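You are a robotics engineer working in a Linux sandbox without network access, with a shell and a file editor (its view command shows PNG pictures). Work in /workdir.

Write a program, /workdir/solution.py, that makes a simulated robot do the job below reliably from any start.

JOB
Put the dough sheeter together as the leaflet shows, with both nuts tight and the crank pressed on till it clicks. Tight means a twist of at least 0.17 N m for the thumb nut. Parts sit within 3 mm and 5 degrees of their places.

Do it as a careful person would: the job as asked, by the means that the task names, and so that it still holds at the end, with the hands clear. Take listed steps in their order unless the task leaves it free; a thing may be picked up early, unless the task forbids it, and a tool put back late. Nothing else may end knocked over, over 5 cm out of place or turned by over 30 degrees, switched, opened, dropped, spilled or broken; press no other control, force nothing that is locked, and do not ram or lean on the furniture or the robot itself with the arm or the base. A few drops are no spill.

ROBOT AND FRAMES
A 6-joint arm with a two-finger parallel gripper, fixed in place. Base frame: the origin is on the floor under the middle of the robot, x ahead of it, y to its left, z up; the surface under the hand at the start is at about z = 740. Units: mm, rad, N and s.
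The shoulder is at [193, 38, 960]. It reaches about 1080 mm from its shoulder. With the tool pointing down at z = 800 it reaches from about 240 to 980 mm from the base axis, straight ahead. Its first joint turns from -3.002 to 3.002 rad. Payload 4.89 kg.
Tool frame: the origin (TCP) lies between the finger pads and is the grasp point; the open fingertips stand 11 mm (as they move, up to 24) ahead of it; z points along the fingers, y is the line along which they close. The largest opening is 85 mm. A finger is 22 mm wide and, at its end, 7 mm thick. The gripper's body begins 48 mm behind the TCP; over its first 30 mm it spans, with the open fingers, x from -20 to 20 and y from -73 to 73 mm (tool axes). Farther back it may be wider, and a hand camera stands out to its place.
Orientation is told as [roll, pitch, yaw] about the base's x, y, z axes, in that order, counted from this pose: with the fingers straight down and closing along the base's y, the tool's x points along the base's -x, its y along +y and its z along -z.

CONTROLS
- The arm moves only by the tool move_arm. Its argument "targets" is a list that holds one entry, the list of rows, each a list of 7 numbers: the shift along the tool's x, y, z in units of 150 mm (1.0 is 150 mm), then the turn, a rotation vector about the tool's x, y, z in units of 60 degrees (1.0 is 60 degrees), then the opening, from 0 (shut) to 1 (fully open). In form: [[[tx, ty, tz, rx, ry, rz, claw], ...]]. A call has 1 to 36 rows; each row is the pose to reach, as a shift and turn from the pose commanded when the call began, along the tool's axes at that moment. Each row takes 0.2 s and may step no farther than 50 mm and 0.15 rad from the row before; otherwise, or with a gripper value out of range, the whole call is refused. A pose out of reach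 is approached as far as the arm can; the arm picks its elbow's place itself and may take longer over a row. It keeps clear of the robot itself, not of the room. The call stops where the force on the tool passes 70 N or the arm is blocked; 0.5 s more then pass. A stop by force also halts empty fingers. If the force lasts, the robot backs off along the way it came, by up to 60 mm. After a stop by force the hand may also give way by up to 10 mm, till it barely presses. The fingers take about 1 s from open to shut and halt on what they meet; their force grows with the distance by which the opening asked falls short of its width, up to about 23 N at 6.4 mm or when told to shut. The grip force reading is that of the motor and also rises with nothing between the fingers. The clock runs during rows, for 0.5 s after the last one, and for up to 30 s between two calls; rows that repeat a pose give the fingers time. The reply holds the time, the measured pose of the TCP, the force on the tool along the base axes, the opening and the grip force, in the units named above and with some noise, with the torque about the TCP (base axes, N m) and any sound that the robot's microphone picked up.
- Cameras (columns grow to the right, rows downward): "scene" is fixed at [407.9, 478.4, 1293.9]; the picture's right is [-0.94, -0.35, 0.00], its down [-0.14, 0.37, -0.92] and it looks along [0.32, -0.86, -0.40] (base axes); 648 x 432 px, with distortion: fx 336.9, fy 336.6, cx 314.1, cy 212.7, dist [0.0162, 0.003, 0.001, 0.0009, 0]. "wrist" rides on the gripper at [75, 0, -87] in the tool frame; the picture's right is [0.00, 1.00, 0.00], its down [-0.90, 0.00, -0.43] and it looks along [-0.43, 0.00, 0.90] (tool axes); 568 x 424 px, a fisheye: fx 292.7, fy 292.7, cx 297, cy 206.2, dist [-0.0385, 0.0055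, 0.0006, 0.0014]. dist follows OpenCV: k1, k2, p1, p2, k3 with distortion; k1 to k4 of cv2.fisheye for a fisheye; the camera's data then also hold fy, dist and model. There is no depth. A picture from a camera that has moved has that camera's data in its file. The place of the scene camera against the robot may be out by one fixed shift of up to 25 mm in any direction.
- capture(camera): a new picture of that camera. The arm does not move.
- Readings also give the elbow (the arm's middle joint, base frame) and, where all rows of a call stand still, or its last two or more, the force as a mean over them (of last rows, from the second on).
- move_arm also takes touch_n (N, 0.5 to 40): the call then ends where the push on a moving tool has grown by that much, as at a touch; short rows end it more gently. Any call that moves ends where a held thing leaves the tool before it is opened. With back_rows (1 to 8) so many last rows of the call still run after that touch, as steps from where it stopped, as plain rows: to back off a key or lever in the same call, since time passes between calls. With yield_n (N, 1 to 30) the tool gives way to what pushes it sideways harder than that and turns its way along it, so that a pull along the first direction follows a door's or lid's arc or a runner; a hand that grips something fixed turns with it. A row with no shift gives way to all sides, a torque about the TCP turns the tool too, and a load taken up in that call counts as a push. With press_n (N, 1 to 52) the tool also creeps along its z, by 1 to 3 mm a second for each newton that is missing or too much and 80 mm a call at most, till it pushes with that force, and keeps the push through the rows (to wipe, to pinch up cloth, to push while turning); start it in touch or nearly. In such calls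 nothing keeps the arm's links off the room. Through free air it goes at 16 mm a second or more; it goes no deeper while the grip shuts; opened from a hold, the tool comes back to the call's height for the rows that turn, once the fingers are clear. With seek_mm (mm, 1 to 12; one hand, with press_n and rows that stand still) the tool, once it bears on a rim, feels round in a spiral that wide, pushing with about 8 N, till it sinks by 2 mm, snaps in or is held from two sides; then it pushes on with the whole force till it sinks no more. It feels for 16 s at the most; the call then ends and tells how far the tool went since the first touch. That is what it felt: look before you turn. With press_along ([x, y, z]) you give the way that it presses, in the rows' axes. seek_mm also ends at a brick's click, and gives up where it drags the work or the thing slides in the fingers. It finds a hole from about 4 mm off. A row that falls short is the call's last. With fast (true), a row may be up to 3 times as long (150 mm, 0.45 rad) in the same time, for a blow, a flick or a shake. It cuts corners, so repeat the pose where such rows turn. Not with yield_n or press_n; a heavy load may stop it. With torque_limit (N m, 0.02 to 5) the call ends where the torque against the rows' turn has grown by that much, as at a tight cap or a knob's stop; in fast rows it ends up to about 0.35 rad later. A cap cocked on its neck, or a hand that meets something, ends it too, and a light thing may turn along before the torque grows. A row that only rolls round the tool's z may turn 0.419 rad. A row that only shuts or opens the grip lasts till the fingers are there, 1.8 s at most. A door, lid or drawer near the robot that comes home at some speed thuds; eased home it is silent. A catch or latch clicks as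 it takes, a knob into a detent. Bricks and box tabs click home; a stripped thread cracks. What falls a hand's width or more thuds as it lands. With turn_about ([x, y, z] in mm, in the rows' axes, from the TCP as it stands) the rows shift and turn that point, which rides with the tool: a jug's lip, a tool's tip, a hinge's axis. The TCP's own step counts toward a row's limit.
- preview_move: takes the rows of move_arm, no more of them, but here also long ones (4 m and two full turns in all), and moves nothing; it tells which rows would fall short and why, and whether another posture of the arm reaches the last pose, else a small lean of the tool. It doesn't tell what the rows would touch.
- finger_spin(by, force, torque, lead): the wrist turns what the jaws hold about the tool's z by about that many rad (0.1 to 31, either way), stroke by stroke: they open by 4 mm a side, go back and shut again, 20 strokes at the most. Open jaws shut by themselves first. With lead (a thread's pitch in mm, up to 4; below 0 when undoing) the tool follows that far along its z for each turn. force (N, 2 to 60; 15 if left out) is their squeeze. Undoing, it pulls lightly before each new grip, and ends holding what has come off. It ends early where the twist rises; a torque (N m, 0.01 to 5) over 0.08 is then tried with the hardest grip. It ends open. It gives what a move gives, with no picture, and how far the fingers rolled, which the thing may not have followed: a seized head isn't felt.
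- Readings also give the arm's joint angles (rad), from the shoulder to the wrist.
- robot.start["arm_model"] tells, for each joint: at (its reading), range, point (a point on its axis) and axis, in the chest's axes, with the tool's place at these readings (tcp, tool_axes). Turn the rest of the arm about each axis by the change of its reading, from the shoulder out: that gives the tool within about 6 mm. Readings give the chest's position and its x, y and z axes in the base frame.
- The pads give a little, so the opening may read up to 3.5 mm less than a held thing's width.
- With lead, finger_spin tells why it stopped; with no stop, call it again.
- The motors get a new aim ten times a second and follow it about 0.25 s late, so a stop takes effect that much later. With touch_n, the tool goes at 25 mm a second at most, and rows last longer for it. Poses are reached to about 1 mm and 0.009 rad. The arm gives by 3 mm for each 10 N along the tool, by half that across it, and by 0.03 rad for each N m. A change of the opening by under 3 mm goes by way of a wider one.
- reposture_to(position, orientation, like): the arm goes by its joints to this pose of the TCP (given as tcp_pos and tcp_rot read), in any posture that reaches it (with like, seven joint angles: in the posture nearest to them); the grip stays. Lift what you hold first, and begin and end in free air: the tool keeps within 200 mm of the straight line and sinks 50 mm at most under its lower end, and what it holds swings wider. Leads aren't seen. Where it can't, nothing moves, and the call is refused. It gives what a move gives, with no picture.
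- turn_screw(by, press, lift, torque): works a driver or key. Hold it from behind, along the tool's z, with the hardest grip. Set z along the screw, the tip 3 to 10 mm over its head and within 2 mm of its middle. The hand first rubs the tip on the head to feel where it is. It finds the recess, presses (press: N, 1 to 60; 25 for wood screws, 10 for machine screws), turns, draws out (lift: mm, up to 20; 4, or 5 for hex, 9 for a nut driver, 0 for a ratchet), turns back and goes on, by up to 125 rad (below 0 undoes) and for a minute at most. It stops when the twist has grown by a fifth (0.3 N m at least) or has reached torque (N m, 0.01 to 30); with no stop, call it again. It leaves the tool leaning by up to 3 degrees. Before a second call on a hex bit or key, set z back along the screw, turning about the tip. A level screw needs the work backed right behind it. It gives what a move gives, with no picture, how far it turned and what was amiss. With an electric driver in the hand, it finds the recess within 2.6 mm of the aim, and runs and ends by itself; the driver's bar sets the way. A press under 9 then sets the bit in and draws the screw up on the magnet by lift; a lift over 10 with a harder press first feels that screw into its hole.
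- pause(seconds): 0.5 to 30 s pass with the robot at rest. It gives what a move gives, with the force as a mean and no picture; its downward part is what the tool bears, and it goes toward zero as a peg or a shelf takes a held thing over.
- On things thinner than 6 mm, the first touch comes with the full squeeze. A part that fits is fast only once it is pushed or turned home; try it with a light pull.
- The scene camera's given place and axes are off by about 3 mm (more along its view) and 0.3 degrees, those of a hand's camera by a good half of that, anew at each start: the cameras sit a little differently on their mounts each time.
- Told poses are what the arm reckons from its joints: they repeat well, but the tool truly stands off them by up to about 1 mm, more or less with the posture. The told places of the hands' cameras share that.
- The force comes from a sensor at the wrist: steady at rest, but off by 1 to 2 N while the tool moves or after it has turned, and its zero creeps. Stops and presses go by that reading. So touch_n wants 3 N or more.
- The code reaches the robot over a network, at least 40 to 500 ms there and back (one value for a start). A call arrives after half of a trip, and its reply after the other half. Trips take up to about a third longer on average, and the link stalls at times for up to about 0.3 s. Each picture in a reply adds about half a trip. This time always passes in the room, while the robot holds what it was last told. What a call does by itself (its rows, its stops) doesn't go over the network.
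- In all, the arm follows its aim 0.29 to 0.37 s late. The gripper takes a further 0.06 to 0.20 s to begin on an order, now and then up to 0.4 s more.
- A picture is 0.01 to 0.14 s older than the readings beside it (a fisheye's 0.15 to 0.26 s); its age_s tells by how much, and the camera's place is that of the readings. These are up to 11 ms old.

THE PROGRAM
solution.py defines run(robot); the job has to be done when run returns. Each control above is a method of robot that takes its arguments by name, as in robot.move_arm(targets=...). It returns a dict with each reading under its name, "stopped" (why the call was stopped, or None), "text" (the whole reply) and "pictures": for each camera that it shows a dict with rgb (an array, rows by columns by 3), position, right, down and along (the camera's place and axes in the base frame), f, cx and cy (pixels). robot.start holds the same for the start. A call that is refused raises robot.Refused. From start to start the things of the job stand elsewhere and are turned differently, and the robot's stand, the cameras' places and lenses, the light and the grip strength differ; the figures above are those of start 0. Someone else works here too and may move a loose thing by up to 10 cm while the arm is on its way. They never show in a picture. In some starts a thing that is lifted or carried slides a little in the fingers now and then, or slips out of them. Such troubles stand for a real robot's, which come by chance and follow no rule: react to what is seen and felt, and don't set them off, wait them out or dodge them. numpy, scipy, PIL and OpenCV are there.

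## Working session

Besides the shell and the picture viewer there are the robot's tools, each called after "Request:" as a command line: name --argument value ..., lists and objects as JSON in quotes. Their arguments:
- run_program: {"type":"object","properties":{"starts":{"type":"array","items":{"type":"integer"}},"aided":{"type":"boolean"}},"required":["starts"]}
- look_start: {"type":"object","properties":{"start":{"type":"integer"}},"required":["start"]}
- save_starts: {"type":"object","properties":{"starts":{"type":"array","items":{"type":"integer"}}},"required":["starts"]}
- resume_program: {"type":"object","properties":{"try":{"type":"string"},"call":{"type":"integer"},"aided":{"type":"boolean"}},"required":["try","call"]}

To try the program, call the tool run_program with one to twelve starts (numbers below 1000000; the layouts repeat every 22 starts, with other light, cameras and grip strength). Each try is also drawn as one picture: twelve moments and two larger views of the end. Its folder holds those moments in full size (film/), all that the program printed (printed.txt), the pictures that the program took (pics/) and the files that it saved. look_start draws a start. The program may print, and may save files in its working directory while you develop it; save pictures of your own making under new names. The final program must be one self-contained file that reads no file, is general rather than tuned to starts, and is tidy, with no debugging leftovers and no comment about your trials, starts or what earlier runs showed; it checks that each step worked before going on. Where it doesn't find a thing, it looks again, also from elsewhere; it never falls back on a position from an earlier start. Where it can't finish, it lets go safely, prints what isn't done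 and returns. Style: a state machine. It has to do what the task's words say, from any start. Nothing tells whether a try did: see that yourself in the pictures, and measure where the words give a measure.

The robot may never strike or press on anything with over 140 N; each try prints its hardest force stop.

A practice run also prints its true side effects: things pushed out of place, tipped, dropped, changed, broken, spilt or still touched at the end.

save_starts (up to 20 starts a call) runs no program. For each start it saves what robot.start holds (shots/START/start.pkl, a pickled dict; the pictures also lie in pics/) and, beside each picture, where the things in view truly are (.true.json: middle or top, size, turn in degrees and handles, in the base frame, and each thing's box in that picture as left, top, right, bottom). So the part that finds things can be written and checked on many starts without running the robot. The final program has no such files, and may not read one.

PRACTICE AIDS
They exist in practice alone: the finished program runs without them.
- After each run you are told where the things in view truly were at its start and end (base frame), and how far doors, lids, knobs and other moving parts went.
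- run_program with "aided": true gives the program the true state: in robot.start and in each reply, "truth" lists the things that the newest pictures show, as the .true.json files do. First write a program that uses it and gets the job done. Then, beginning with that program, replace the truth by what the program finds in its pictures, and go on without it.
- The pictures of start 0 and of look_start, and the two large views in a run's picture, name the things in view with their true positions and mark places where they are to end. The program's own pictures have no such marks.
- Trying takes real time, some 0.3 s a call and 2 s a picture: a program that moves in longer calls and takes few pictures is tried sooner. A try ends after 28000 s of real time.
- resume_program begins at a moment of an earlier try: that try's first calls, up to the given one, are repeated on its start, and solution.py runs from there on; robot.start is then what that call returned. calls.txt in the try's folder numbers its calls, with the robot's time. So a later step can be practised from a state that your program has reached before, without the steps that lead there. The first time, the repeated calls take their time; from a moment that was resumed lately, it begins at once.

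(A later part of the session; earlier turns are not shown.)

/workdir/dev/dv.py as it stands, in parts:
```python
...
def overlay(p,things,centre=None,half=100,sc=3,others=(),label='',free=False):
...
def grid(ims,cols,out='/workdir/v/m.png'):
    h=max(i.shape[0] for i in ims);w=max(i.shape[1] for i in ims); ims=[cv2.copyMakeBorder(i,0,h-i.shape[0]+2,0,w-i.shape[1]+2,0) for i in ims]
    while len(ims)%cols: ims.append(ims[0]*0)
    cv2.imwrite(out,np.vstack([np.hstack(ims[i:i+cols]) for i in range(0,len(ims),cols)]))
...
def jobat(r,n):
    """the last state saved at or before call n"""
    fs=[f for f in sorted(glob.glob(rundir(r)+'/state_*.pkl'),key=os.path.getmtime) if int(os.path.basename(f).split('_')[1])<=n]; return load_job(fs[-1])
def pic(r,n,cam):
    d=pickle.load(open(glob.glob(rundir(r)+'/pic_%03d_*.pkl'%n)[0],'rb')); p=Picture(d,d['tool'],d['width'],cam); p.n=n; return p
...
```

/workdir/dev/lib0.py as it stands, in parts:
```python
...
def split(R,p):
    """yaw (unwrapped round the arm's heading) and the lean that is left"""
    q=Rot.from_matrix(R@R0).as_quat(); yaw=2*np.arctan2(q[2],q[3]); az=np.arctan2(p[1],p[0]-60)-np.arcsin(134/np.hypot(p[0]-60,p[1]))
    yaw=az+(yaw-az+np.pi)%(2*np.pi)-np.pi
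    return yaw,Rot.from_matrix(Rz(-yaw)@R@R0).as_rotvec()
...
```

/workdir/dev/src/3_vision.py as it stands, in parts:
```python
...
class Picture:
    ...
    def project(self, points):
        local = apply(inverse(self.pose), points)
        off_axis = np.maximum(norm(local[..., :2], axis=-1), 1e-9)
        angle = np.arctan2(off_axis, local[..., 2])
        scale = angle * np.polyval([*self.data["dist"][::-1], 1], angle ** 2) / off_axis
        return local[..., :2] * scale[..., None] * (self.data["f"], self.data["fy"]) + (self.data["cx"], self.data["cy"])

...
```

```bash
cd /workdir/dev; cat src/1_geometry.py src/2_things.py
```

```text
"""Puts the dough sheeter together as its leaflet shows.

The hand's camera finds every thing by its colour and then fits the edges of its shape to the
picture. A planner chooses grips that are in reach and clear of the things around. A state machine
(class Assembly) takes the parts in the leaflet's order and checks each by sight and by touch.

Units are mm, N and degrees. A pose is a 4 x 4 matrix. The frame's axes are: x to the right as seen
from its yellow label, y to the back, z up from the table.
"""
import itertools
from collections import Counter
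from dataclasses import dataclass, field
from functools import cached_property, lru_cache

import cv2
import numpy as np
from scipy.spatial.transform import Rotation

# --------------------------------------------------------------------------------------- geometry

X, Y, Z = np.eye(3)
SAME = np.eye(4)
inverse = np.linalg.inv
norm = np.linalg.norm


def shift(vector):
    pose = np.eye(4)
    pose[:3, 3] = vector
    return pose


def turn(axis, degrees):
    pose = np.eye(4)
    pose[:3, :3] = cv2.Rodrigues(np.radians(degrees) * np.asarray(axis, float))[0]
    return pose


def twist(step):
    """The pose that shifts by step[:3] and turns by the rotation vector step[3:]."""
    return shift(step[:3]) @ turn(step[3:], 1)


def about(pivot, motion):
    """A motion that is given in the pivot's axes, as a motion in the base's axes."""
    return pivot @ motion @ inverse(pivot)


def origin(pose):
    return pose[:3, 3]


def rotation_vector(pose):
    return Rotation.from_matrix(pose[:3, :3]).as_rotvec(degrees=True)


def apply(pose, points):
    return np.asarray(points) @ pose[:3, :3].T + pose[:3, 3]


def apart(first, second):
    """The distance and the angle between two poses."""
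    return norm(origin(first) - origin(second)), norm(rotation_vector(inverse(first) @ second))


def wrap(degrees):
    return (degrees + 180) % 360 - 180


@dataclass
class Boxes:
    """A set of boxes, each turned in its own way."""
    centres: np.ndarray
    axes: np.ndarray
    halves: np.ndarray

    @staticmethod
    def between(limits):
        """From rows of (x0, x1, y0, y1, z0, z1)."""
        limits = np.reshape(limits, (-1, 3, 2)).astype(float)
        return Boxes(limits.mean(2), np.tile(np.eye(3), (len(limits), 1, 1)), np.ptp(limits, axis=2) / 2)

    @staticmethod
    def joined(sets):
        return Boxes(*(np.concatenate(column) for column in zip(*((s.centres, s.axes, s.halves) for s in sets))))

    def at(self, pose):
        return Boxes(apply(pose, self.centres), pose[:3, :3] @ self.axes, self.halves)

    def lattice(self, fractions):
        """For each box, the points at these fractions of its half sizes."""
        steps = np.array(list(itertools.product(fractions, repeat=3)))
        return self.centres[:, None] + (steps * self.halves[:, None]) @ self.axes.transpose(0, 2, 1)

    @cached_property
    def spans(self):
        return np.einsum("nij,nj->ni", abs(self.axes), self.halves)

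    def gap(self, other, enough=25.0):
        """The least gap to the other boxes along a separating axis; below 0 where they overlap."""
        offsets = other.centres[None] - self.centres[:, None]
        mine, theirs = np.nonzero((abs(offsets) - self.spans[:, None] - other.spans[None]).max(2) < enough)
        if not len(mine):
            return enough
        a, b = self.axes[mine].transpose(0, 2, 1), other.axes[theirs].transpose(0, 2, 1)
        axes = np.concatenate([a, b, np.cross(a[:, :, None], b[:, None]).reshape(-1, 9, 3) + 1e-9], axis=1)
        axes /= norm(axes, axis=2, keepdims=True)
        gaps = (abs(axes @ offsets[mine, theirs, :, None])
                - abs(axes @ self.axes[mine]) @ self.halves[mine, :, None]
                - abs(axes @ other.axes[theirs]) @ other.halves[theirs, :, None])
        return min(enough, gaps.max(1).min())


class Shape:
    """A solid of boxes and cylinders along the axes, with the edges that a camera sees on it.

    Boxes are (x0, x1, y0, y1, z0, z1); the smooth ones show no edges. Cylinders and holes are
    (one end, other end, radius); the rounded ones show no rims. Lines are further edges, as pairs of points.
    """

    def __init__(self, boxes=(), cylinders=(), holes=(), lines=(), smooth=(), rounded=(), spacing=2.0):
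        self.spacing = spacing
        self.limits = np.sort(np.reshape([*boxes, *smooth], (-1, 3, 2)).astype(float))
        self.cylinders = [self._rod(*cylinder) for cylinder in (*cylinders, *rounded)]
        around = [np.c_[a - r * (1 - abs(axis)), a + length * axis + r * (1 - abs(axis))]
                  for a, axis, length, r in self.cylinders]
        self.hull = Boxes.between([*self.limits, *around])
        self.corners = self.hull.lattice((-1, 1)).reshape(-1, 3)
        self.middle = (self.corners.min(0) + self.corners.max(0)) / 2
        self.radius = norm(self.corners - self.middle, axis=1).max()
        holes = [self._rod(*hole) for hole in holes]
        edges = [self._line(a, b) for a, b in lines]
        edges += [self._box_edges(limits, holes) for limits in self.limits[:len(boxes)]]
        edges += [self._rims(*cylinder) for cylinder in self.cylinders[:len(cylinders)]]
        for hole in holes:
            rims = self._rims(*hole)
            edges.append(rims[(abs(rims[:, None, :3] - self.hull.centres) < self.hull.halves + 0.01).all(2).any(1)])
        self.fixed_edges = np.vstack(edges)

    @staticmethod
    def _rod(a, b, radius):
        along = np.subtract(b, a, dtype=float)
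        return np.array(a, float), along / norm(along), norm(along), radius

    def _line(self, a, b):
        """Rows of (point, direction) along a line."""
        along = np.subtract(b, a, dtype=float)
        count = max(1, int(norm(along) / self.spacing))
        points = a + np.outer((np.arange(count) + 0.5) / count, along)
        return np.c_[points, np.tile(along / norm(along), (count, 1))]

    def _rims(self, start, axis, length, radius):
        count = max(12, int(2 * np.pi * radius / self.spacing))
        angles = (np.arange(count) + 0.5) * 2 * np.pi / count
        out = np.outer(np.cos(angles), np.roll(axis, 1)) + np.outer(np.sin(angles), np.roll(axis, 2))
        return np.vstack([np.c_[start + end * axis + radius * out, np.cross(axis, out)] for end in (0, length)])

    def _box_edges(self, limits, holes):
        """The box's edges, less those that lie flush with another box or in a hole."""
        pairs = itertools.combinations(itertools.product(*limits), 2)
        edges = np.vstack([self._line(a, b) for a, b in pairs if np.not_equal(a, b).sum() == 1])
        points, u, v = edges[:, :3], np.roll(edges[:, 3:], 1, 1), np.roll(edges[:, 3:], 2, 1)
        probes = np.array([points + 0.05 * (i * u + j * v) for i in (1, -1) for j in (1, -1)])[:, :, None]
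        filled = ((probes > self.limits[..., 0]) & (probes < self.limits[..., 1])).all(3).any(2)
        keep = filled.sum(0) % 2 == 1
        for start, axis, _, radius in holes:
            keep &= norm(np.cross(points - start, axis), axis=1) > radius
        return edges[keep]

    def hides(self, points, eye, margin=-0.15):
        """For each point, whether the solid (grown by the margin) lies between it and the eye."""
        rays = eye - points + 1e-9
        low = (self.limits[..., 0] - margin - points[:, None]) / rays[:, None]
        high = (self.limits[..., 1] + margin - points[:, None]) / rays[:, None]
        spans = [(np.minimum(low, high).max(2).T, np.maximum(low, high).min(2).T)]
        for start, axis, length, radius in self.cylinders:
            across, heading = np.cross(points - start, axis), np.cross(rays, axis)
            square = (heading ** 2).sum(1)
            nearest = -(across * heading).sum(1) / square
            half = np.sqrt(np.maximum(nearest ** 2 - ((across ** 2).sum(1) - (radius + margin) ** 2) / square, 0))
            ends = (np.array([[-margin], [length + margin]]) - (points - start) @ axis) / (rays @ axis)
            spans.append((np.maximum(nearest - half, ends.min(0)), np.minimum(nearest + half, ends.max(0))))
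        enter, leave = (np.vstack(column) for column in zip(*spans))
        return ((leave > np.maximum(enter, 0)) & (enter < 1)).any(0)

    def edges(self, eye):
        """Rows of (point, direction) on the edges and outlines that are seen from the eye."""
        edges = [self.fixed_edges]
        for start, axis, length, radius in self.cylinders:
            side = np.cross(axis, eye - start)
            ratio = radius / max(norm(side), 1e-9)
            if ratio < 1:
                side /= norm(side)
                for sign in (1, -1):
                    foot = start + radius * (ratio * np.cross(side, axis) + sign * np.sqrt(1 - ratio ** 2) * side)
                    edges.append(self._line(foot, foot + length * axis))
        edges = np.vstack(edges)
        return edges[~self.hides(edges[:, :3], eye)]


# ------------------------------------------------------------------------------------- the things

TABLE_TOP = 740.0
CRADLE_HEIGHT = 34


@dataclass(eq=False)
class Grip:
    tool: np.ndarray  # the tool's pose in the part's axes
    width: float
    cost: float
    spare: bool = False  # whether it only serves to move the part about on the table


@dataclass(eq=False)
class Kind:
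    """What is known of a kind of thing before it is seen."""
    name: str
    colour: str
    shape: Shape
    symmetries: list = field(default_factory=lambda: [SAME])
    pinches: tuple = ()  # (closing axis, width, point between the pads, fingertips' reach beyond it, cost)
    toppled: tuple = ()  # the turns that it can rest in, other than upright
    spare_pinches: tuple = ()
    stand: Shape = None  # what it is delivered on, in its own axes
    patch: Boxes = None  # where to look for its colour, if not all over
    mark: tuple = None  # (colour, points) that tell its ends apart
    travel: float = 0.0  # how far it goes in its guides before it is seated
    fall: float = 0.0  # how much of that it may slide by itself, where the hand can't follow
    roll: float = 0.0  # how far it rolls toward the back as it does so
    steepest: float = 47.0  # how far the hand may lean at its seat

    @cached_property
    def rests(self):
        """Its poses over a point of the table; the first is the one it is delivered in."""
        lowest = (self.stand or self.shape).corners[:, 2].min()
        return [shift(-lowest * Z)] + [shift(-apply(way, self.shape.corners)[:, 2].min() * Z) @ way
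                                       for way in self.toppled]

    @cached_property
    def alike(self):
        """The motions that leave it as it is: its symmetries, about its middle."""
        return [about(shift(self.shape.middle), way) for way in self.symmetries]

    def reversible(self, rest):
        """Whether, resting so, it looks the same end for end."""
        return any(np.allclose((turn(Z, 180) @ rest)[:3, :3], (rest @ way)[:3, :3]) for way in self.symmetries)

    @cached_property
    def grips(self):
        """Each pinch from every side on which the hand is clear of the part itself."""
        grips = []
        for pinch, sign in itertools.product([*self.pinches, *self.spare_pinches], (1, -1)):
            axis, width, point, reach, cost = pinch
            for angle in range(0, 360, 15):
                along = apply(turn(axis, angle), np.roll(axis, 1))
                tool = shift(point + (reach - fingertip(width)) * along)
                tool[:3, :3] = np.c_[np.cross(sign * axis, along), sign * axis, along]
                if hand(width + 4).at(tool).gap(self.shape.hull) > 1:
                    grips.append(Grip(tool, width, cost, any(pinch is spare for spare in self.spare_pinches)))
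        return grips


def mirrored(*boxes):
    """The boxes and their mirror images in x."""
    return [(sign * box[0], sign * box[1], *box[2:]) for box in boxes for sign in (1, -1)]


def fourfold(x0, x1, y0, y1, z0, z1):
    """The box and its mirror images in x and y."""
    return mirrored((x0, x1, y0, y1, z0, z1), (x0, x1, -y0, -y1, z0, z1))


def rectangle(x0, x1, y0, y1, z):
    corners = [(x0, y0, z), (x1, y0, z), (x1, y1, z), (x0, y1, z)]
    return list(zip(corners, corners[1:] + corners[:1]))


def turns(axis, step):
    return [turn(axis, angle) for angle in range(0, 360, step)]


def both_ways(poses):
    return [turn(Z, angle) @ pose for angle in (0, 180) for pose in poses]


def table_kind(name, colour, height):
    deck = height - 12
    shape = Shape([*mirrored((74, 78, -28.75, 28.75, 0, height)), (-74, 74, -28.75, 28.75, deck - 8, deck)], spacing=3)
    pinches = [(Y, 58, (x, 0, deck - 4), 16, abs(x) / 10) for x in (0, 12, -12)]
    return Kind(name, colour, shape, turns(Z, 180), pinches, (turn(X, 90), turn(X, 180)), travel=10)


def block_kind(name, colour, height, grooves, depth, travel, fall):
    shape = Shape([(-12, 12, -14.4, 14.4, 0, height), *fourfold(6.75, 12, 14.4, 21, 0, height)],
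                  holes=[((-12, 0, z), (12, 0, z), 6.3) for z in grooves],
                  lines=[((-12, y, z), (12, y, z)) for z in grooves for y in (-6.3, 6.3)], spacing=1.5)
    middle = (0, 0, height / 2)
    pinches = [(X, 24, (0, 0, height - 7), depth - 7, 0), (X, 24, middle, 5, 1), (Y, 42, middle, 5, 1),
               (Y, 42, (0, 0, height - 7), 4, 2), (Z, height, middle, 5, 1)]
    toppled = [turn(Y, 90), turn(X, 90)]
    if len(grooves) == 2:
        return Kind(name, colour, shape, both_ways(turns(X, 180)), pinches, toppled, travel=travel, fall=fall)
    return Kind(name, colour, shape, turns(Z, 180), pinches, toppled + [turn(X, 180)], travel=travel, fall=fall)


def roller_kind(name, shaft_end, bare, **seating):
    shape = Shape(cylinders=[((-85, 0, 0), (85, 0, 0), 20.1), ((-116, 0, 0), (-85, 0, 0), 6),
                             ((85, 0, 0), (shaft_end, 0, 0), 6)], spacing=3)
    cradle = Shape([(-108, 108, -38, 38, -CRADLE_HEIGHT, -23), *mirrored((87, 99, -16, 16, -23, 0))])
    symmetries = turns(X, 5) if shaft_end > 116 else both_ways(turns(X, 5))
    kind = Kind(name, "pale", shape, symmetries, toppled=[SAME], stand=cradle,
                mark=("grey", [(x, 0, 0) for x in bare]), **seating)
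    kind.grips = [Grip(shift((x, 0, fingertip(40) - reach)) @ way, 40, cost + abs(x) / 6)
                  for reach, cost in ((13, 0), (8, 1)) for x in (0, 12, -12) for way in both_ways([turn(X, 180)])]
    return kind


def fingertip(opening):
    """How far the fingertips stand ahead of the TCP."""
    return float(np.interp(opening, (25, 40, 60, 85), (24, 23, 19, 11)))


@lru_cache
def hand(opening):
    """The gripper and its camera in the tool's axes."""
    tip, inner = fingertip(opening), opening / 2
    boxes = [(-20, 20, -38, 38, -96, -48), (-38, 38, -38, 38, -200, -90),
             (62, 100, -16, 16, -122, -85), (-58, 62, -18, 18, -135, -82)]
    for sign in (1, -1):
        boxes += [(-11, 11, sign * inner, sign * (inner + 7), tip - 38, tip),
                  (-11, 11, sign * inner, sign * (inner + 13), tip - 45, tip - 8),
                  (-19.5, 19.5, sign * max(inner - 8, 9), sign * (inner + 32), tip - 62, tip - 42),
                  (-19.5, 19.5, sign * 9, sign * (63 + opening / 8.5), -96, tip - 55)]
    return Boxes.between(boxes)


UPRIGHT_X, STUD_Y = 99, -29
FRAME = Kind("frame", "teal", Shape(
    [(-115, 115, -100, 100, 1, 13), *mirrored((93, 105, -42, 42, 13, 60)), *fourfold(93, 105, 15.2, 42, 60, 148)],
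    cylinders=[((x, y, 148), (x, y, top), 3) for x in (UPRIGHT_X, -UPRIGHT_X)
               for y, top in ((STUD_Y, 170), (-STUD_Y, 163))],
    lines=rectangle(-45, 45, -97, -85, 14.5),
    smooth=[*mirrored((87, 92.9, 23, 34, 112, 147)), *fourfold(71, 82, 23, 89, 13, 22), (-84, 84, -23, 23, 0, 19)],
    spacing=3), mark=("yellow", [(x, -91, 14) for x in (-35, -12, 12, 35)]))
LEAFLET_LEAN = shift(2 * Z) @ turn(X, -29)
LEAFLET = Kind("leaflet", "pale", Shape([(-210, 210, 0, 1, 0, 297)], spacing=8),
               patch=Boxes.between((-210, 210, 0, 120, 0, 2)).at(inverse(LEAFLET_LEAN)),
               stand=Shape([(-220, 220, -8, 150, 0, 310)]))
LEAFLET.rests = [LEAFLET_LEAN]

FLOUR_PAN = Kind(
    "flour pan", "pale",
    Shape([(-80, 80, -19, 19, 0, 3)], lines=rectangle(-80, 80, -19, 19, 22) + rectangle(-77, 77, -16, 16, 3),
          smooth=[*mirrored((77, 80, -19, 19, 3, 22)), *fourfold(0, 77, 16, 19, 3, 22)], spacing=3),
    turns(Z, 180),
    [(Y, 38, (x, 0, 15), 6, abs(x) / 10) for x in (0, 14, -14)] + [(Z, 22, (0, 0, 11), 0, 2)],
    [turn(X, 90), turn(X, 180)], patch=Boxes.between((-80, 80, -19, 19, 0, 22)), travel=5)
TAKE_OFF_TABLE = table_kind("take-off table", "orange", 64)
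FEED_TABLE = table_kind("feed table", "blue", 98)
BED_BLOCK = block_kind("bed block", "pale", 22, grooves=[22], depth=11, travel=88, fall=10)
GAP_BLOCK = block_kind("gap block", "green", 43, grooves=[0, 43], depth=18, travel=66, fall=0)
TOP_BLOCK = block_kind("top block", "red", 21, grooves=[0], depth=9, travel=23, fall=10)
DRIVE_ROLLER = roller_kind("drive roller", 150, bare=(124, 130, 136, 142), travel=72, fall=12, roll=2.5, steepest=62)
PLAIN_ROLLER = roller_kind("plain roller", 116, bare=(-109, -102, 102, 109), travel=29, fall=0)
FINGER_GUARD = Kind(
    "finger guard", "yellow", Shape([(-91.7, 91.7, -2, 2, 0, 29.8), (-24.7, 24.7, -5.9, 5.9, 24, 51.8)], spacing=3),
    turns(Z, 180), [(Y, 12, (0, 0, 42), 7, 0), (X, 50, (0, 0, 43), 3, 2)], [turn(X, 90)],
    stand=Shape([(-85, 85, -18, 18, -10, 0), *mirrored((54, 66, -9, 9, 0, 10))]), travel=33)
CAP_BAR = Kind(
    "cap bar", "pale",
    Shape([(-12, 12, -42, 42, 0, 12)], holes=[((0, y, 0), (0, y, 12), 3.7) for y in (STUD_Y, -STUD_Y)], spacing=1.5),
    both_ways(turns(Y, 180)), [(X, 24, (0, 0, 7), 5, 0), (X, 24, (0, 0, 9), 0, 1), (Z, 12, (0, 0, 6), 0, 1)],
    [turn(Y, 90)], travel=22)
THUMB_NUT = Kind(
    "thumb nut", "yellow",
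    Shape(cylinders=[((0, 0, 5), (0, 0, 16), 11.4), ((0, 0, 0), (0, 0, 5), 7)],
          holes=[((0, 0, 0), (0, 0, 16), 3.4)], spacing=1.5),
    turns(Z, 15), [(Y, 23, (0, 0, 10), 6, 0), (Y, 23, (0, 0, 11), 2, 1)], [turn(X, 180), turn(X, 90)],
    travel=10, steepest=3)
CRANK = Kind(
    "crank", "dark",
    Shape([(0, 62, -8, 8, 2, 14)], cylinders=[((0, 0, 0), (0, 0, 24), 12.9)],
          rounded=[((55.3, 0, 19), (55.3, 0, 67), 10.9)]),
    pinches=[(Y, 26, (0, 0, 14), 5, 0)], spare_pinches=[(axis, 22, (55.3, 0, 48), 7, 1) for axis in (X, Y)],
    toppled=[turn(X, 90), turn(X, -90)], patch=Boxes.between([(-12, 12, -12, 12, 0, 24), (0, 46, -8, 8, 2, 14)]),
    travel=20, steepest=62)


@dataclass(eq=False)
class Step:
    """One part of the leaflet and its seat, in the frame's axes."""
    name: str
    kind: Kind
    seat: np.ndarray


def one(kind, seat):
    return [Step(kind.name, kind, seat)]


def pair(kind, x, y, z):
    return [Step(f"left {kind.name}", kind, shift((-x, y, z))), Step(f"right {kind.name}", kind, shift((x, y, z)))]


BLOCK_X = UPRIGHT_X + 0.3  # a hair outward in their play, to pass the rollers' ends
STEPS = [*one(FLOUR_PAN, shift((0, 0, 14))),
         *one(TAKE_OFF_TABLE, shift((0, -56, 14))),
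         *one(FEED_TABLE, shift((0, 56, 14))),
         *pair(BED_BLOCK, BLOCK_X, 0, 60),
         *one(DRIVE_ROLLER, shift((0, 0, 82))),
         *pair(GAP_BLOCK, BLOCK_X, 0, 82),
         *one(PLAIN_ROLLER, shift((0, 0, 125))),
         *one(FINGER_GUARD, shift((0, 28.5, 116))),
         *pair(TOP_BLOCK, BLOCK_X, 0, 125),
         *pair(CAP_BAR, UPRIGHT_X, 0, 148),
         *pair(THUMB_NUT, UPRIGHT_X, STUD_Y, 160),
         *one(CRANK, shift((130, 0, 82)) @ turn(Y, 90))]


@dataclass(eq=False)
class Thing:
    """A thing of the room, as last seen."""
    kind: Kind
    pose: np.ndarray
    score: float = 0.0
    handled: bool = False
    upset: bool = False  # whether it has fallen or been knocked, so that it may rest in any way

    @property
    def middle(self):
        return apply(self.pose, self.kind.shape.middle)

    @property
    def corners(self):
        return apply(self.pose, self.kind.shape.corners)

    @property
    def top(self):
        return np.r_[self.middle[:2], self.corners[:, 2].max()]

    @property
    def hull(self):
        return self.kind.shape.hull.at(self.pose)

    def hides(self, points, eye):
        rays, sight, local = points - eye, self.middle - eye, inverse(self.pose)
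        if np.all(sight @ sight - (rays @ sight) ** 2 / (rays ** 2).sum(1) > self.kind.shape.radius ** 2):
            return np.zeros(len(points), bool)
        return self.kind.shape.hides(apply(local, points), apply(local, eye), margin=0.3)
```

```bash
cd /workdir/runs; grep -n -A200 'CHOOSE \[right bed' 021_start46/log.txt | grep -A95 'LOCATE \[drive' | cut -c1-200 | head -130
```

```text
147-LOCATE [drive roller] call 77 cpu 53
148-    #78 t220 move_a18  p[-267.1 -140.1  241.9] F[ 0.6 -0.3 -0.3] M[0.02 0.08 0.  ] w85.2 g0  
149-      likeness find_again drive roller 0.74
150-      likeness find_again drive roller 0.74
151-      likeness still_there plain roller 0.58
152-      likeness still_there take-off table 0.69
153-PREPARE [drive roller] call 79 cpu 53
154-REACH [drive roller] call 79 cpu 54
155-    #80 t226 move_a17  p[-280.6 -162.6   88.5] F[ 2.3 -1.2 -3.5] M[0.11 0.25 0.14] w56.4 g0  
156-      fit reach ( 0.70  0.45  0.00 | 0.00  0.00 -0.14) 
157-      likeness reach drive roller 0.68
158-    #82 t229 move_a12 {'touch_n': 6} p[-280.  -161.7   43.4] F[-0.4 -0.2 -0.7] M[ 0.04 -0.04  0.02] w56.4 g0  
159-GRASP [drive roller] call 82 cpu 54
160-    #83 t232 move_a3  p[-280.  -162.4   43.3] F[-0.1  0.2 -0.6] M[-0.03  0.01 -0.  ] w39.6 g32  
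161-    #84 t233 move_a5  p[-279.3 -162.1   63.2] F[ 0.   0.3 -4.5] M[-0.02  0.01 -0.02] w39.6 g32  
162-CARRY [drive roller] call 84 cpu 54
163-    #85 t235 move_a3  p[-279.5 -161.9  142.2] F[-0.3 -0.  -0.7] M[ 0.   -0.03 -0.01] w50.0 g0  
164-    #86 t237 move_a3  p[-279.5 -161.8  141.9] F[-0.3  0.3 -0.7] M[-0.03 -0.03 -0.02] w0.0 g26  
165-TROUBLE DROP row 0
166-RECOVER [drive roller] call 86 cpu 54
167-CHOOSE [drive roller] call 86 cpu 54
168-LOCATE [drive roller] call 86 cpu 54
169-    #87 t242 move_a16  p[-266.6 -139.8  238.4] F[-2.   1.3  2.4] M[-0.13 -0.21 -0.16] w85.2 g0  
170-      likeness find_again drive roller 0.74
171-      likeness find_again drive roller 0.48
172-      likeness find_again drive roller 0.33
173-      likeness find_again drive roller 0.46
174-      likeness find_again drive roller 0.36
175-      likeness find_again drive roller 0.47
176-      likeness find_again drive roller 0.75
177-      likeness find_again drive roller 0.77
178-      likeness find_again drive roller 0.76
179-      likeness find_again drive roller 0.28
180-      likeness find_again drive roller 0.49
181-      likeness find_again drive roller 0.39
182-      likeness find_again drive roller 0.50
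183-      likeness find_again drive roller 0.76
184-      likeness still_there plain roller 0.60
185-      likeness still_there take-off table 0.69
186-EXAMINE [drive roller] call 88 cpu 59
187-    #89 t251 move_a17  p[-271.2 -168.4  158.7] F[-1.6  2.8  4.6] M[-0.41  0.14 -0.37] w85.2 g0  
188-    #91 t255 move_a16  p[-263.7 -157.2  159.5] F[-1.   1.6  2.4] M[-0.25 -0.09 -0.14] w85.2 g0  
189-    #93 t260 move_a16  p[-255.4 -163.8  159.5] F[-0.   0.4  0.1] M[-0.06 -0.02  0.01] w85.2 g0  
190-      likeness find_again drive roller 0.70
191-      likeness find_again drive roller 0.32
192-      likeness find_again drive roller 0.49
193-      likeness find_again drive roller 0.45
194-      likeness find_again drive roller 0.33
195-      likeness find_again drive roller 0.20
196-      likeness find_again drive roller 0.83
197-      likeness find_again drive roller 0.84
198-      likeness find_again drive roller 0.60
199-      likeness find_again drive roller 0.51
200-      likeness find_again drive roller 0.47
201-      likeness find_again drive roller 0.37
202-      likeness find_again drive roller 0.21
203-      likeness find_again drive roller 0.85
204-PREPARE [drive roller] call 94 cpu 68
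205-REACH [drive roller] call 94 cpu 68
206-    #95 t272 move_a10  p[-280.5 -162.7   88.3] F[ 0.2 -0.2 -0.2] M[ 0.04  0.05 -0.01] w56.0 g0  
207-      fit reach ( 0.15  0.35  0.00 | 0.00  0.00  0.01) 
208-      likeness reach drive roller 0.70
209-    #97 t276 move_a12 {'touch_n': 6} p[-280.1 -162.4   44.2] F[-0.4  0.4  0.1] M[-0.06 -0.05 -0.  ] w56.0 g0  
210-GRASP [drive roller] call 97 cpu 68
211-    #98 t278 move_a3  p[-280.1 -162.6   44.1] F[ 0.   0.  -0.3] M[ 0.01 -0.01 -0.02] w39.6 g33  
212-    #99 t279 move_a5  p[-279.6 -162.2   63.3] F[-0.1  0.6 -4.7] M[-0.1  -0.    0.01] w39.6 g32  
213-CARRY [drive roller] call 99 cpu 68
214-    #100 t284 move_a21  p[  0.1  -3.  182. ] F[-0.4  0.4 -4. ] M[-0.08 -0.05  0.03] w39.6 g32  
215-ALIGN [drive roller] call 100 cpu 69
216-      fit look_at_hand  ( 0.31 -0.13 -0.03 | 0.00  0.02 -0.04)
217-      fit look_at_hand  ( 0.04  0.02 -0.19 |-0.00 -0.02 -0.03)
218-      fit look_at_hand  ( 0.04  0.02 -0.19 |-0.00 -0.02 -0.03)
219-      fit look_at_hand  ( 0.60  0.01 -1.03 | 0.00 -1.64 -0.02)
220-      fit look_at_hand  (-0.06  0.02  0.16 | 0.00 -1.08 -0.03)
221-      likeness look_at_hand drive roller 0.67
222-      likeness look_at_hand drive roller 0.68
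223-      likeness look_at_hand drive roller 0.68
224-      likeness look_at_hand drive roller 0.67
225-      likeness look_at_hand drive roller 0.68
226-      fit align frame ( 0.02 -0.04  0.00 | 0.00  0.00 -0.00)
227-INSERT [drive roller] call 101 cpu 69
228-    #102 t286 move_a2  p[  0.3  -2.7 170.1] F[-0.6  0.2 -4.2] M[-0.05 -0.09  0.03] w39.6 g32  
229-    #103 t292 move_a27 {'touch_n': 5} p[-0.1 -2.3 95.3] F[-0.4  1.6 -3.3] M[-0.01 -0.07 -0.01] w39.6 g32 row 26: touch 
230-    #104 t302 move_a3 {'press_n': 9, 'press_along': [-0.0, 0.0, 1.0], 'seek_mm': 3} p[-1.7 -0.5 91.9] F[ 1.8  1.6 -2.2] M[-0.01  0.04  0.04] w39.6 g33 row 3: it sank and bears again, or is held fr
231-RELEASE [drive roller] call 104 cpu 69
232-    #105 t304 move_a3  p[-1.7 -0.5 91.9] F[0.4 0.8 0. ] M[-0.08  0.06  0.01] w49.2 g0  
233-    #106 t306 move_a6  p[ -2.2  -0.9 137. ] F[ 0.7  0.1 -0.4] M[-0.    0.1  -0.02] w49.2 g0  
234-VERIFY [drive roller] call 106 cpu 69
235-      guides drive roller ('(-0.13 -0.20 -0.46 |-0.01  0.27 -0.37)', '0.61')
236-CHOOSE [drive roller] call 107 cpu 69
237-LOCATE [left gap block] call 107 cpu 69
238-    #108 t312 move_a23  p[169.6   7.3 229.7] F[-2.5  2.2  4.8] M[-0.24 -0.25 -0.22] w85.2 g0  
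239-      likeness find_again gap block 0.75
240-      likeness find_again gap block 0.75
241-      likeness still_there finger guard 0.70
242-      likeness still_there flour pan 0.44
243-      likeness still_there cap bar 0.77
244-      likeness still_there cap bar 0.73
245-PREPARE [left gap block] call 109 cpu 70
246-REACH [left gap block] call 109 cpu 73
247-    #110 t320 move_a20  p[173.4 -22.4  82.8] F[0.3 0.7 1.6] M[-0.14 -0.   -0.01] w58.0 g0  
248-      fit reach (-0.15  0.32  0.00 | 0.00  0.00  0.29) 
249-      likeness reach gap block 0.75
250-    #112 t324 move_a12 {'touch_n': 6} p[162.9 -16.7  39.2] F[0.4 0.  0.1] M[-0.    0.04 -0.01] w58.0 g0  
251-GRASP [left gap block] call 112 cpu 73
252-    #113 t326 move_a3  p[163.1 -16.7  38.3] F[-0.4 -0.2  0.1] M[ 0.06 -0.06 -0.02] w42.0 g32  
253-    #114 t327 move_a5  p[163.  -15.8  58.7] F[-0.4  0.6 -0.8] M[-0.08 -0.04 -0.  ] w42.0 g32  
254-CARRY [left gap block] call 114 cpu 73
255-    #115 t335 move_a33  p[-490.3  -27.5   56.2] F[-0.3  0.4  0.7] M[-0.08 -0.04 -0.04] w42.0 g32  
256-SET_DOWN [left gap block] call 115 cpu 73
257-    #116 t338 move_a17 {'touch_n': 3} p[-490.3  -27.3   38.2] F[-0.6 -0.3  0.8] M[ 0.08 -0.16 -0.02] w42.0 g32 row 16: touch 
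258-RELEASE [left gap block] call 116 cpu 73
259-    #117 t340 move_a3  p[-489.6  -28.1   38.1] F[-0.6 -0.  -0. ] M[ 0.02 -0.11 -0.  ] w58.0 g0  
260-    #118 t342 move_a6  p[-482.1  -36.    81.6] F[ 0.   0.1 -0.6] M[0.01 0.01 0.03] w58.0 g0  
261-CHOOSE [left gap block] call 118 cpu 73
262-LOCATE [left gap block] call 118 cpu 73
263-    #119 t345 move_a10  p[-503.2   -2.7  229.3] F[-0.6  0.6  0. ] M[-0.06 -0.09 -0.02] w85.2 g0  
```

```bash
cd /workdir/runs; sed -n 230p 021_start46/log.txt; sed -n '264,$p' 021_start46/log.txt | grep -v 'likeness' | grep -B12 -A22 'INSERT' | cut -c1-330 | head -90; echo; grep -A3 'INSERT \[drive' 0{18,19,21}_*/log.txt | grep -v 'move_a2 \|INSERT\|RELEASE\|^--' | cut -c1-220
```

```text
    #104 t302 move_a3 {'press_n': 9, 'press_along': [-0.0, 0.0, 1.0], 'seek_mm': 3} p[-1.7 -0.5 91.9] F[ 1.8  1.6 -2.2] M[-0.01  0.04  0.04] w39.6 g33 row 3: it sank and bears again, or is held from two sides the tool went since the first touch: [1.6, 0.4, -0.3]
GRASP [left gap block] call 150 cpu 86
    #151 t435 move_a3  p[-492.7  -23.7   48.7] F[ 0.1 -0.1 -0.8] M[ 0.04 -0.04  0.01] w24.0 g33  
    #152 t437 move_a5  p[-492.8  -23.9   68.4] F[-0.1  0.6 -1.5] M[-0.09 -0.02 -0.  ] w24.0 g32  
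CARRY [left gap block] call 152 cpu 86
    #153 t442 move_a21  p[-99.5   0.2 214.4] F[-1.6  0.6  0.3] M[-0.05 -0.19 -0.06] w24.0 g33  
ALIGN [left gap block] call 153 cpu 87
      fit look_at_hand  (-0.04  0.26 -0.01 |-0.01  0.03  0.02)
      fit look_at_hand  (-0.00  0.00 -0.06 |-0.25  0.06  0.05)
      fit look_at_hand  (-0.00  0.00 -0.06 |-0.25  0.06  0.05)
      fit look_at_hand  ( 0.03  0.72  0.17 |-5.41  0.06  0.04)
      fit look_at_hand  ( 0.01  0.68  1.14 |-3.44  0.07  0.04)
      fit align frame ( 0.34 -0.30 -0.00 |-0.00 -0.00  0.01)
INSERT [left gap block] call 154 cpu 87
    #155 t443 move_a2  p[-99.9   0.6 203. ] F[-1.5  0.6  1.7] M[-0.06 -0.18 -0.08] w24.0 g32  
    #156 t446 move_a26 {'touch_n': 5} p[-98.9  -0.1 190. ] F[ 0.4 -0.1 -0.4] M[0.07 0.04 0.03] w24.0 g32 row 10: touch 
    #157 t452 move_a3 {'press_n': 9, 'press_along': [0.0, 0.0, 1.0], 'seek_mm': 3} p[-97.8  -1.3 190.2] F[-1.3 -0.8  0.8] M[-0.04  0.11 -0.03] w24.0 g33 row 3: it sank and bears again, or is held from two sides the tool went since the first touch: [-1.8, -0.2, 0.1]
TROUBLE it didn't go down to its seat
RECOVER [left gap block] call 157 cpu 87
    #158 t454 move_a6  p[-97.7  -1.4 215.3] F[ 0.6  0.1 -1.6] M[-0.01  0.1  -0.02] w24.0 g32  
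ALIGN [left gap block] call 158 cpu 87
      fit look_at_hand  ( 0.02  0.05 -0.02 |-0.01  0.01  0.01)
      fit look_at_hand  ( 0.01 -0.07 -0.16 |-0.29  0.02  0.03)
      fit look_at_hand  ( 0.01 -0.07 -0.16 |-0.29  0.02  0.03)
      fit look_at_hand  ( 0.02  0.52 -0.43 |-3.48  0.03  0.02)
      fit look_at_hand  ( 0.03  1.04  0.46 |-6.20  0.03  0.03)
      fit align frame ( 0.02 -0.11 -0.00 | 0.00  0.00 -0.03)
INSERT [left gap block] call 159 cpu 87
    #160 t456 move_a2  p[-99.4   0.2 203.2] F[ 0.8  0.2 -0.5] M[-0.03  0.1   0.  ] w24.0 g33  
    #161 t459 move_a26 {'touch_n': 5} p[-98.6   0.7 190.2] F[-0.4  0.1 -0. ] M[ 0.02 -0.04 -0.  ] w24.0 g33 row 10: touch 
    #162 t466 move_a3 {'press_n': 9, 'press_along': [0.0, 0.0, 1.0], 'seek_mm': 3} p[-98.4  -4.9 190.4] F[-1.3  1.   0.9] M[-0.01 -0.18  0.02] w24.0 g33 row 3: it sank and bears again, or is held from two sides the tool went since the first touch: [-4.2, 3.4, 0.2]
TROUBLE it didn't go down to its seat
RECOVER [left gap block] call 162 cpu 87
    #163 t468 move_a6  p[-98.4  -4.8 214.9] F[-0.6  0.2 -1.1] M[-0.03 -0.07 -0.02] w24.0 g33  
CARRY [left gap block] call 163 cpu 87
    #164 t473 move_a21  p[-493.6  -23.4   66.6] F[ 0.6 -0.9 -2.5] M[0.12 0.04 0.08] w24.0 g33  
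SET_DOWN [left gap block] call 164 cpu 87
    #165 t476 move_a16 {'touch_n': 3} p[-493.9  -23.2   48.6] F[-0.3 -0.3  0.3] M[ 0.05 -0.05 -0.01] w24.0 g33 row 15: touch 
RELEASE [left gap block] call 165 cpu 87
    #166 t478 move_a3  p[-493.9  -23.2   48.6] F[-0.4 -0.  -0. ] M[ 0.04 -0.04 -0.  ] w40.0 g0  
    #167 t480 move_a6  p[-493.8  -23.1   93.9] F[ 0.6  0.  -0.2] M[-0.    0.11  0.  ] w40.0 g0  
CHOOSE [left gap block] call 167 cpu 87
LOCATE [left gap block] call 167 cpu 87
    #168 t482 move_a9  p[-503.9   -2.2  229.7] F[-0.4  1.2  0.3] M[-0.14 -0.   -0.04] w84.8 g0  
PREPARE [left gap block] call 169 cpu 88
REACH [left gap block] call 169 cpu 88
    #170 t487 move_a9  p[-493.3  -23.3   93.4] F[-0.7 -0.1  0.3] M[ 0.02 -0.06 -0.01] w40.0 g0  
      fit reach (-0.04  0.28  0.00 | 0.00  0.00  0.08) 
    #172 t491 move_a12 {'touch_n': 6} p[-493.4  -23.3   48.6] F[ 0.6 -0.2  0.1] M[0.04 0.08 0.02] w40.0 g0  
GRASP [left gap block] call 172 cpu 89
    #173 t493 move_a3  p[-493.4  -23.3   48.7] F[0.6 0.1 0.1] M[-0.    0.08  0.02] w24.0 g33  
    #174 t494 move_a5  p[-493.5  -23.4   68.3] F[-0.1  0.6 -0.8] M[-0.09 -0.02 -0.01] w24.0 g33  
CARRY [left gap block] call 174 cpu 89
    #175 t499 move_a21  p[-99.5  -0.2 215.8] F[-0.6  1.3  1.9] M[-0.2  -0.06 -0.07] w24.0 g33  
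ALIGN [left gap block] call 175 cpu 89
      fit look_at_hand  (-0.03 -0.20 -0.01 | 0.01  0.00 -0.01)
      fit look_at_hand  ( 0.00  0.05 -0.07 | 0.36  0.00 -0.01)
      fit look_at_hand  ( 0.00  0.05 -0.07 | 0.36  0.00 -0.01)
      fit look_at_hand  ( 0.00 -0.76  1.26 | 3.73  0.00 -0.02)
      fit look_at_hand  (-0.00 -0.47  0.28 | 3.46  0.00 -0.02)
      fit align frame ( 0.03  0.07 -0.00 |-0.00 -0.00  0.01)
INSERT [left gap block] call 176 cpu 89
    #177 t501 move_a2  p[-99.4   0.3 204.1] F[-0.7  1.3  1.1] M[-0.16 -0.06 -0.08] w24.0 g33  
    #178 t504 move_a26 {'touch_n': 5} p[-99.7   0.1 190.3] F[-0.1  0.1  0.3] M[ 0.01 -0.02  0.01] w24.0 g33 row 10: touch 
    #179 t521 move_a3 {'press_n': 9, 'press_along': [0.0, 0.0, 1.0], 'seek_mm': 3} p[-99.1  -3.5 189.7] F[-0.7 -0.3  9.8] M[-0.06 -0.04 -0.  ] w24.0 g33  the tool went since the first touch: [-2.8, 2.1, -0.5]
TROUBLE it didn't go down to its seat
RECOVER [left gap block] call 179 cpu 89
    #180 t523 move_a7  p[-98.8  -3.7 210.2] F[-0.6  2.3 -1.6] M[ 0.17 -0.06 -0.01] w24.0 g33  
ALIGN [left gap block] call 180 cpu 89
      fit look_at_hand  ( 0.00 -0.07 -0.02 | 0.00  0.01 -0.01)
      fit look_at_hand  ( 0.01  0.25 -0.30 | 0.23  0.03 -0.03)
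      fit look_at_hand  ( 0.01  0.25 -0.30 | 0.23  0.03 -0.03)
      fit look_at_hand  ( 0.01 -0.64  1.07 | 2.93  0.03 -0.03)
      fit look_at_hand  ( 0.02  0.37 -0.00 | 2.85  0.02 -0.00)
      fit align frame ( 0.01 -0.12 -0.00 | 0.00  0.00 -0.01)
INSERT [left gap block] call 181 cpu 89
    #182 t525 move_a2  p[-99.9  -0.4 203.6] F[ 0.1 -0.2 -0.1] M[0.04 0.01 0.01] w24.0 g33  
    #183 t527 move_a26 {'touch_n': 5} p[-99.6  -0.3 190.6] F[-0.4  1.1  1.3] M[-0.07 -0.04 -0.01] w24.0 g32 row 10: touch 
    #184 t544 move_a3 {'press_n': 9, 'press_along': [-0.0, -0.0, 1.0], 'seek_mm': 3} p[-98.3  -2.3 190.6] F[-2.9  3.   6.8] M[-0.25  0.13 -0.07] w24.0 g32  the tool went since the first touch: [-2.5, 0.2, 0.2]
TROUBLE it didn't go down to its seat
RECOVER [left gap block] call 184 cpu 89
    #185 t546 move_a6  p[-96.9  -3.  211.6] F[-0.1  0.7 -0.9] M[-0.09 -0.01 -0.04] w24.0 g33  
CARRY [left gap block] call 185 cpu 89
    #186 t552 move_a21  p[-493.6  -23.7   66.5] F[ 1.4  0.  -1.7] M[-0.02  0.15  0.07] w24.0 g33  
SET_DOWN [left gap block] call 186 cpu 90
    #187 t555 move_a16 {'touch_n': 3} p[-493.8  -23.4   48.8] F[-0.8 -0.   0.2] M[ 0.04 -0.08 -0.  ] w24.0 g33 row 15: touch 
RELEASE [left gap block] call 187 cpu 90
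    #188 t557 move_a3  p[-493.8  -23.4   48.8] F[-0.8 -0.   0.1] M[-0.01 -0.09 -0.  ] w40.0 g0  
    #189 t559 move_a6  p[-493.9  -23.5   93.7] F[-1.7 -0.1 -0.7] M[ 0.01 -0.23 -0.  ] w40.0 g0  
CHOOSE [left gap block] call 189 cpu 90
LOCATE [left gap block] call 189 cpu 90

018_start33/log.txt-    #117 t351 move_a23 {'touch_n': 5} p[  0.5  -8.6 102.2] F[-0.1  0.8 -3.7] M[-0.13 -0.01 -0.01] w39.7 g22  
018_start34/log.txt-    #117 t325 move_a24 {'touch_n': 5} p[ -0.  -11.8  99.3] F[ 0.2 -0.1 -3.5] M[-0.04  0.02  0.02] w40.0 g36  
018_start35/log.txt-    #135 t376 move_a24 {'touch_n': 5} p[ -0.2 -10.8  99.1] F[ 0.4  0.1 -3.6] M[-0.09  0.06  0.02] w40.2 g38  
018_start36/log.txt-    #136 t379 move_a24 {'touch_n': 5} p[ -0.3 -10.1  99. ] F[-0.1  0.3 -3.6] M[-0.08 -0.04 -0.02] w40.2 g29  
018_start37/log.txt-    #129 t379 move_a24 {'touch_n': 5} p[ -0.9 -11.2 113. ] F[ 0.5 -0.1 -3.8] M[-0.02  0.06  0.04] w40.0 g42 row 22: touch 
018_start37/log.txt-    #130 t387 move_a3 {'press_n': 9, 'press_along': [0.01, 0.57, 0.82], 'seek_mm': 3} p[ 1.1 -7.2 95.4] F[-0.6 -0.2 -2.3] M[-0.07 -0.01 -0.01] w39.6 g42 row 3: it sank and bears again, or is held from
018_start38/log.txt-    #137 t407 move_a23 {'touch_n': 5} p[ -0.4  -9.1 103. ] F[-0.3  0.1 -3.8] M[-0.04 -0.01 -0.03] w39.6 g36  
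018_start40/log.txt-    #135 t396 move_a24 {'touch_n': 5} p[ 1.1 -9.8 98.7] F[-0.4  1.1 -3.5] M[-0.2  -0.03 -0.05] w40.0 g23  
018_start42/log.txt-    #116 t316 move_a24 {'touch_n': 5} p[  0.1 -10.3 110.7] F[ 0.5  0.1 -3.7] M[-0.03  0.07  0.02] w40.0 g28 row 22: touch 
018_start42/log.txt-    #117 t334 move_a3 {'press_n': 9, 'press_along': [0.01, 0.57, 0.82], 'seek_mm': 3} p[ 1.9 -7.  94.7] F[-0.4  1.  -2. ] M[ 0.05  0.02 -0.12] w40.0 g28 row 3: it sank and bears again, or is held from
018_start43/log.txt-    #126 t374 move_a24 {'touch_n': 5} p[  0.3 -11.4 100.1] F[ 0.1  0.1 -3.9] M[-0.04  0.03  0.  ] w39.6 g38  
019_start45/log.txt-    #125 t386 move_a24 {'touch_n': 5} p[  0.4 -10.6  99.4] F[ 0.9 -0.1 -4.9] M[0.07 0.1  0.07] w39.6 g29  
019_start54/log.txt-    #138 t391 move_a24 {'touch_n': 5} p[ -0.2 -10.2  99.7] F[ 0.1  0.  -3.5] M[-0.04  0.01  0.03] w40.0 g34  
019_start55/log.txt-    #116 t308 move_a24 {'touch_n': 5} p[ -0.3 -11.3  98.6] F[-0.4 -0.3 -3.3] M[-0.05 -0.04 -0.04] w39.6 g27  
021_start46/log.txt-    #103 t292 move_a27 {'touch_n': 5} p[-0.1 -2.3 95.3] F[-0.4  1.6 -3.3] M[-0.01 -0.07 -0.01] w39.6 g32 row 26: touch 
021_start46/log.txt-    #104 t302 move_a3 {'press_n': 9, 'press_along': [-0.0, 0.0, 1.0], 'seek_mm': 3} p[-1.7 -0.5 91.9] F[ 1.8  1.6 -2.2] M[-0.01  0.04  0.04] w39.6 g33 row 3: it sank and bears again, or is held from t
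021_start47/log.txt-    #99 t305 move_a27 {'touch_n': 5} p[-0.  -1.1 88.3] F[ 0.2  1.1 -3.1] M[ 0.01 -0.06 -0.04] w39.6 g36 row 27: touch 
021_start51/log.txt-    #92 t270 move_a27 {'touch_n': 5} p[ 0.5 -1.5 92. ] F[ 0.4  2.7 -3. ] M[ 0.06 -0.04 -0.03] w39.6 g30 row 27: touch 
021_start52/log.txt-    #108 t336 move_a27 {'touch_n': 5} p[ 0.5 -1.1 91.9] F[ 0.   3.4 -2.6] M[ 0.06  0.04 -0.09] w39.6 g31 row 27: touch 
021_start53/log.txt-    #124 t390 move_a27 {'touch_n': 5} p[ 0.  -1.  92.8] F[ 0.4  1.1 -3. ] M[-0.01  0.01 -0.01] w39.6 g22 row 27: touch 
```

```bash
cd /workdir/runs; sed -n '264,$p' 021_start46/log.txt | grep -A110 'DROP' | cut -c1-160 | grep -v '^ *#' | head -90; ls 021_start46/pic_1[2-7]*
```

```text
TROUBLE DROP row 13
RECOVER [left gap block] call 127 cpu 74
CHOOSE [left gap block] call 127 cpu 74
LOCATE [left gap block] call 127 cpu 74
      likeness find_again gap block 0.53
      likeness find_again gap block 0.52
      likeness find_again gap block 0.41
      likeness find_again gap block 0.39
      likeness find_again gap block 0.36
      likeness find_again gap block 0.51
      likeness find_again gap block 0.51
      likeness find_again gap block 0.51
      likeness find_again gap block 0.39
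      likeness find_again gap block 0.36
      likeness find_again gap block 0.40
      likeness find_again gap block 0.49
      likeness still_there plain roller 0.78
      likeness still_there take-off table 0.43
EXAMINE [left gap block] call 129 cpu 77
      likeness find_again gap block 0.44
      likeness find_again gap block 0.42
      likeness find_again gap block 0.18
      likeness find_again gap block 0.16
      likeness find_again gap block 0.15
      likeness find_again gap block 0.41
      likeness find_again gap block 0.40
      likeness find_again gap block 0.20
      likeness find_again gap block 0.19
      likeness find_again gap block 0.18
PREPARE [left gap block] call 135 cpu 82
REACH [left gap block] call 135 cpu 85
      fit reach ( 0.00  0.39 -0.32 | 1.56  0.00  0.00) 
      likeness reach gap block 0.42
GRASP [left gap block] call 138 cpu 85
CARRY [left gap block] call 140 cpu 85
SET_DOWN [left gap block] call 142 cpu 85
RELEASE [left gap block] call 143 cpu 85
CHOOSE [left gap block] call 145 cpu 85
LOCATE [left gap block] call 145 cpu 85
      likeness find_again gap block 0.52
      likeness find_again gap block 0.53
      likeness still_there take-off table 0.50
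PREPARE [left gap block] call 147 cpu 86
REACH [left gap block] call 147 cpu 86
      fit reach ( 0.22 -1.30  0.00 | 0.00  0.00  0.34) 
      likeness reach gap block 0.50
GRASP [left gap block] call 150 cpu 86
CARRY [left gap block] call 152 cpu 86
ALIGN [left gap block] call 153 cpu 87
      fit look_at_hand  (-0.04  0.26 -0.01 |-0.01  0.03  0.02)
      fit look_at_hand  (-0.00  0.00 -0.06 |-0.25  0.06  0.05)
      fit look_at_hand  (-0.00  0.00 -0.06 |-0.25  0.06  0.05)
      fit look_at_hand  ( 0.03  0.72  0.17 |-5.41  0.06  0.04)
      fit look_at_hand  ( 0.01  0.68  1.14 |-3.44  0.07  0.04)
      likeness look_at_hand gap block 0.50
      likeness look_at_hand gap block 0.50
      likeness look_at_hand gap block 0.50
      likeness look_at_hand gap block 0.48
      likeness look_at_hand gap block 0.50
      fit align frame ( 0.34 -0.30 -0.00 |-0.00 -0.00  0.01)
INSERT [left gap block] call 154 cpu 87
TROUBLE it didn't go down to its seat
RECOVER [left gap block] call 157 cpu 87
ALIGN [left gap block] call 158 cpu 87
      fit look_at_hand  ( 0.02  0.05 -0.02 |-0.01  0.01  0.01)
      fit look_at_hand  ( 0.01 -0.07 -0.16 |-0.29  0.02  0.03)
      fit look_at_hand  ( 0.01 -0.07 -0.16 |-0.29  0.02  0.03)
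      fit look_at_hand  ( 0.02  0.52 -0.43 |-3.48  0.03  0.02)
      fit look_at_hand  ( 0.03  1.04  0.46 |-6.20  0.03  0.03)
      likeness look_at_hand gap block 0.50
      likeness look_at_hand gap block 0.49
      likeness look_at_hand gap block 0.49
      likeness look_at_hand gap block 0.49
      likeness look_at_hand gap block 0.50
      fit align frame ( 0.02 -0.11 -0.00 | 0.00  0.00 -0.03)
INSERT [left gap block] call 159 cpu 87
TROUBLE it didn't go down to its seat
RECOVER [left gap block] call 162 cpu 87
CARRY [left gap block] call 163 cpu 87
SET_DOWN [left gap block] call 164 cpu 87
RELEASE [left gap block] call 165 cpu 87
021_start46/pic_120_locate.pkl
021_start46/pic_122_reach.pkl
021_start46/pic_129_locate.pkl
021_start46/pic_131_examine.pkl
021_start46/pic_133_examine.pkl
021_start46/pic_135_examine.pkl
021_start46/pic_137_reach.pkl
021_start46/pic_147_locate.pkl
021_start46/pic_149_reach.pkl
021_start46/pic_154_align.pkl
021_start46/pic_159_align.pkl
021_start46/pic_169_locate.pkl
021_start46/pic_171_reach.pkl
021_start46/pic_176_align.pkl
```

```bash
cd /workdir/dev; export OMP_NUM_THREADS=1 OPENBLAS_NUM_THREADS=1; cat > ex.py <<'E'
"""ex.py run n1,n2,n3[:half] ... : the pictures with and without the part's overlay as known after the last"""
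from dv import *
ims=[]
for a in sys.argv[1:]:
    if '_' in a: r=a; continue
    ns,half=(a.split(':')+['60'])[:2]; ns=list(map(int,ns.split(','))); half=int(half); j=jobat(r,ns[-1])
    for n in ns:
        p=pic(r,n,j.arm.camera); ims.append(overlay(p,[j.part] if os.environ.get('OV','1')=='1' else [],centre=p.project(j.part.middle),half=half,sc=230/half,label=f'{r} {n}'))
grid(ims,4 if len(ims)%4==0 else 3)
E
python ex.py 021_start46 129 131,133,135 147 149:100 154:100 169
```

```text
(no output)
```

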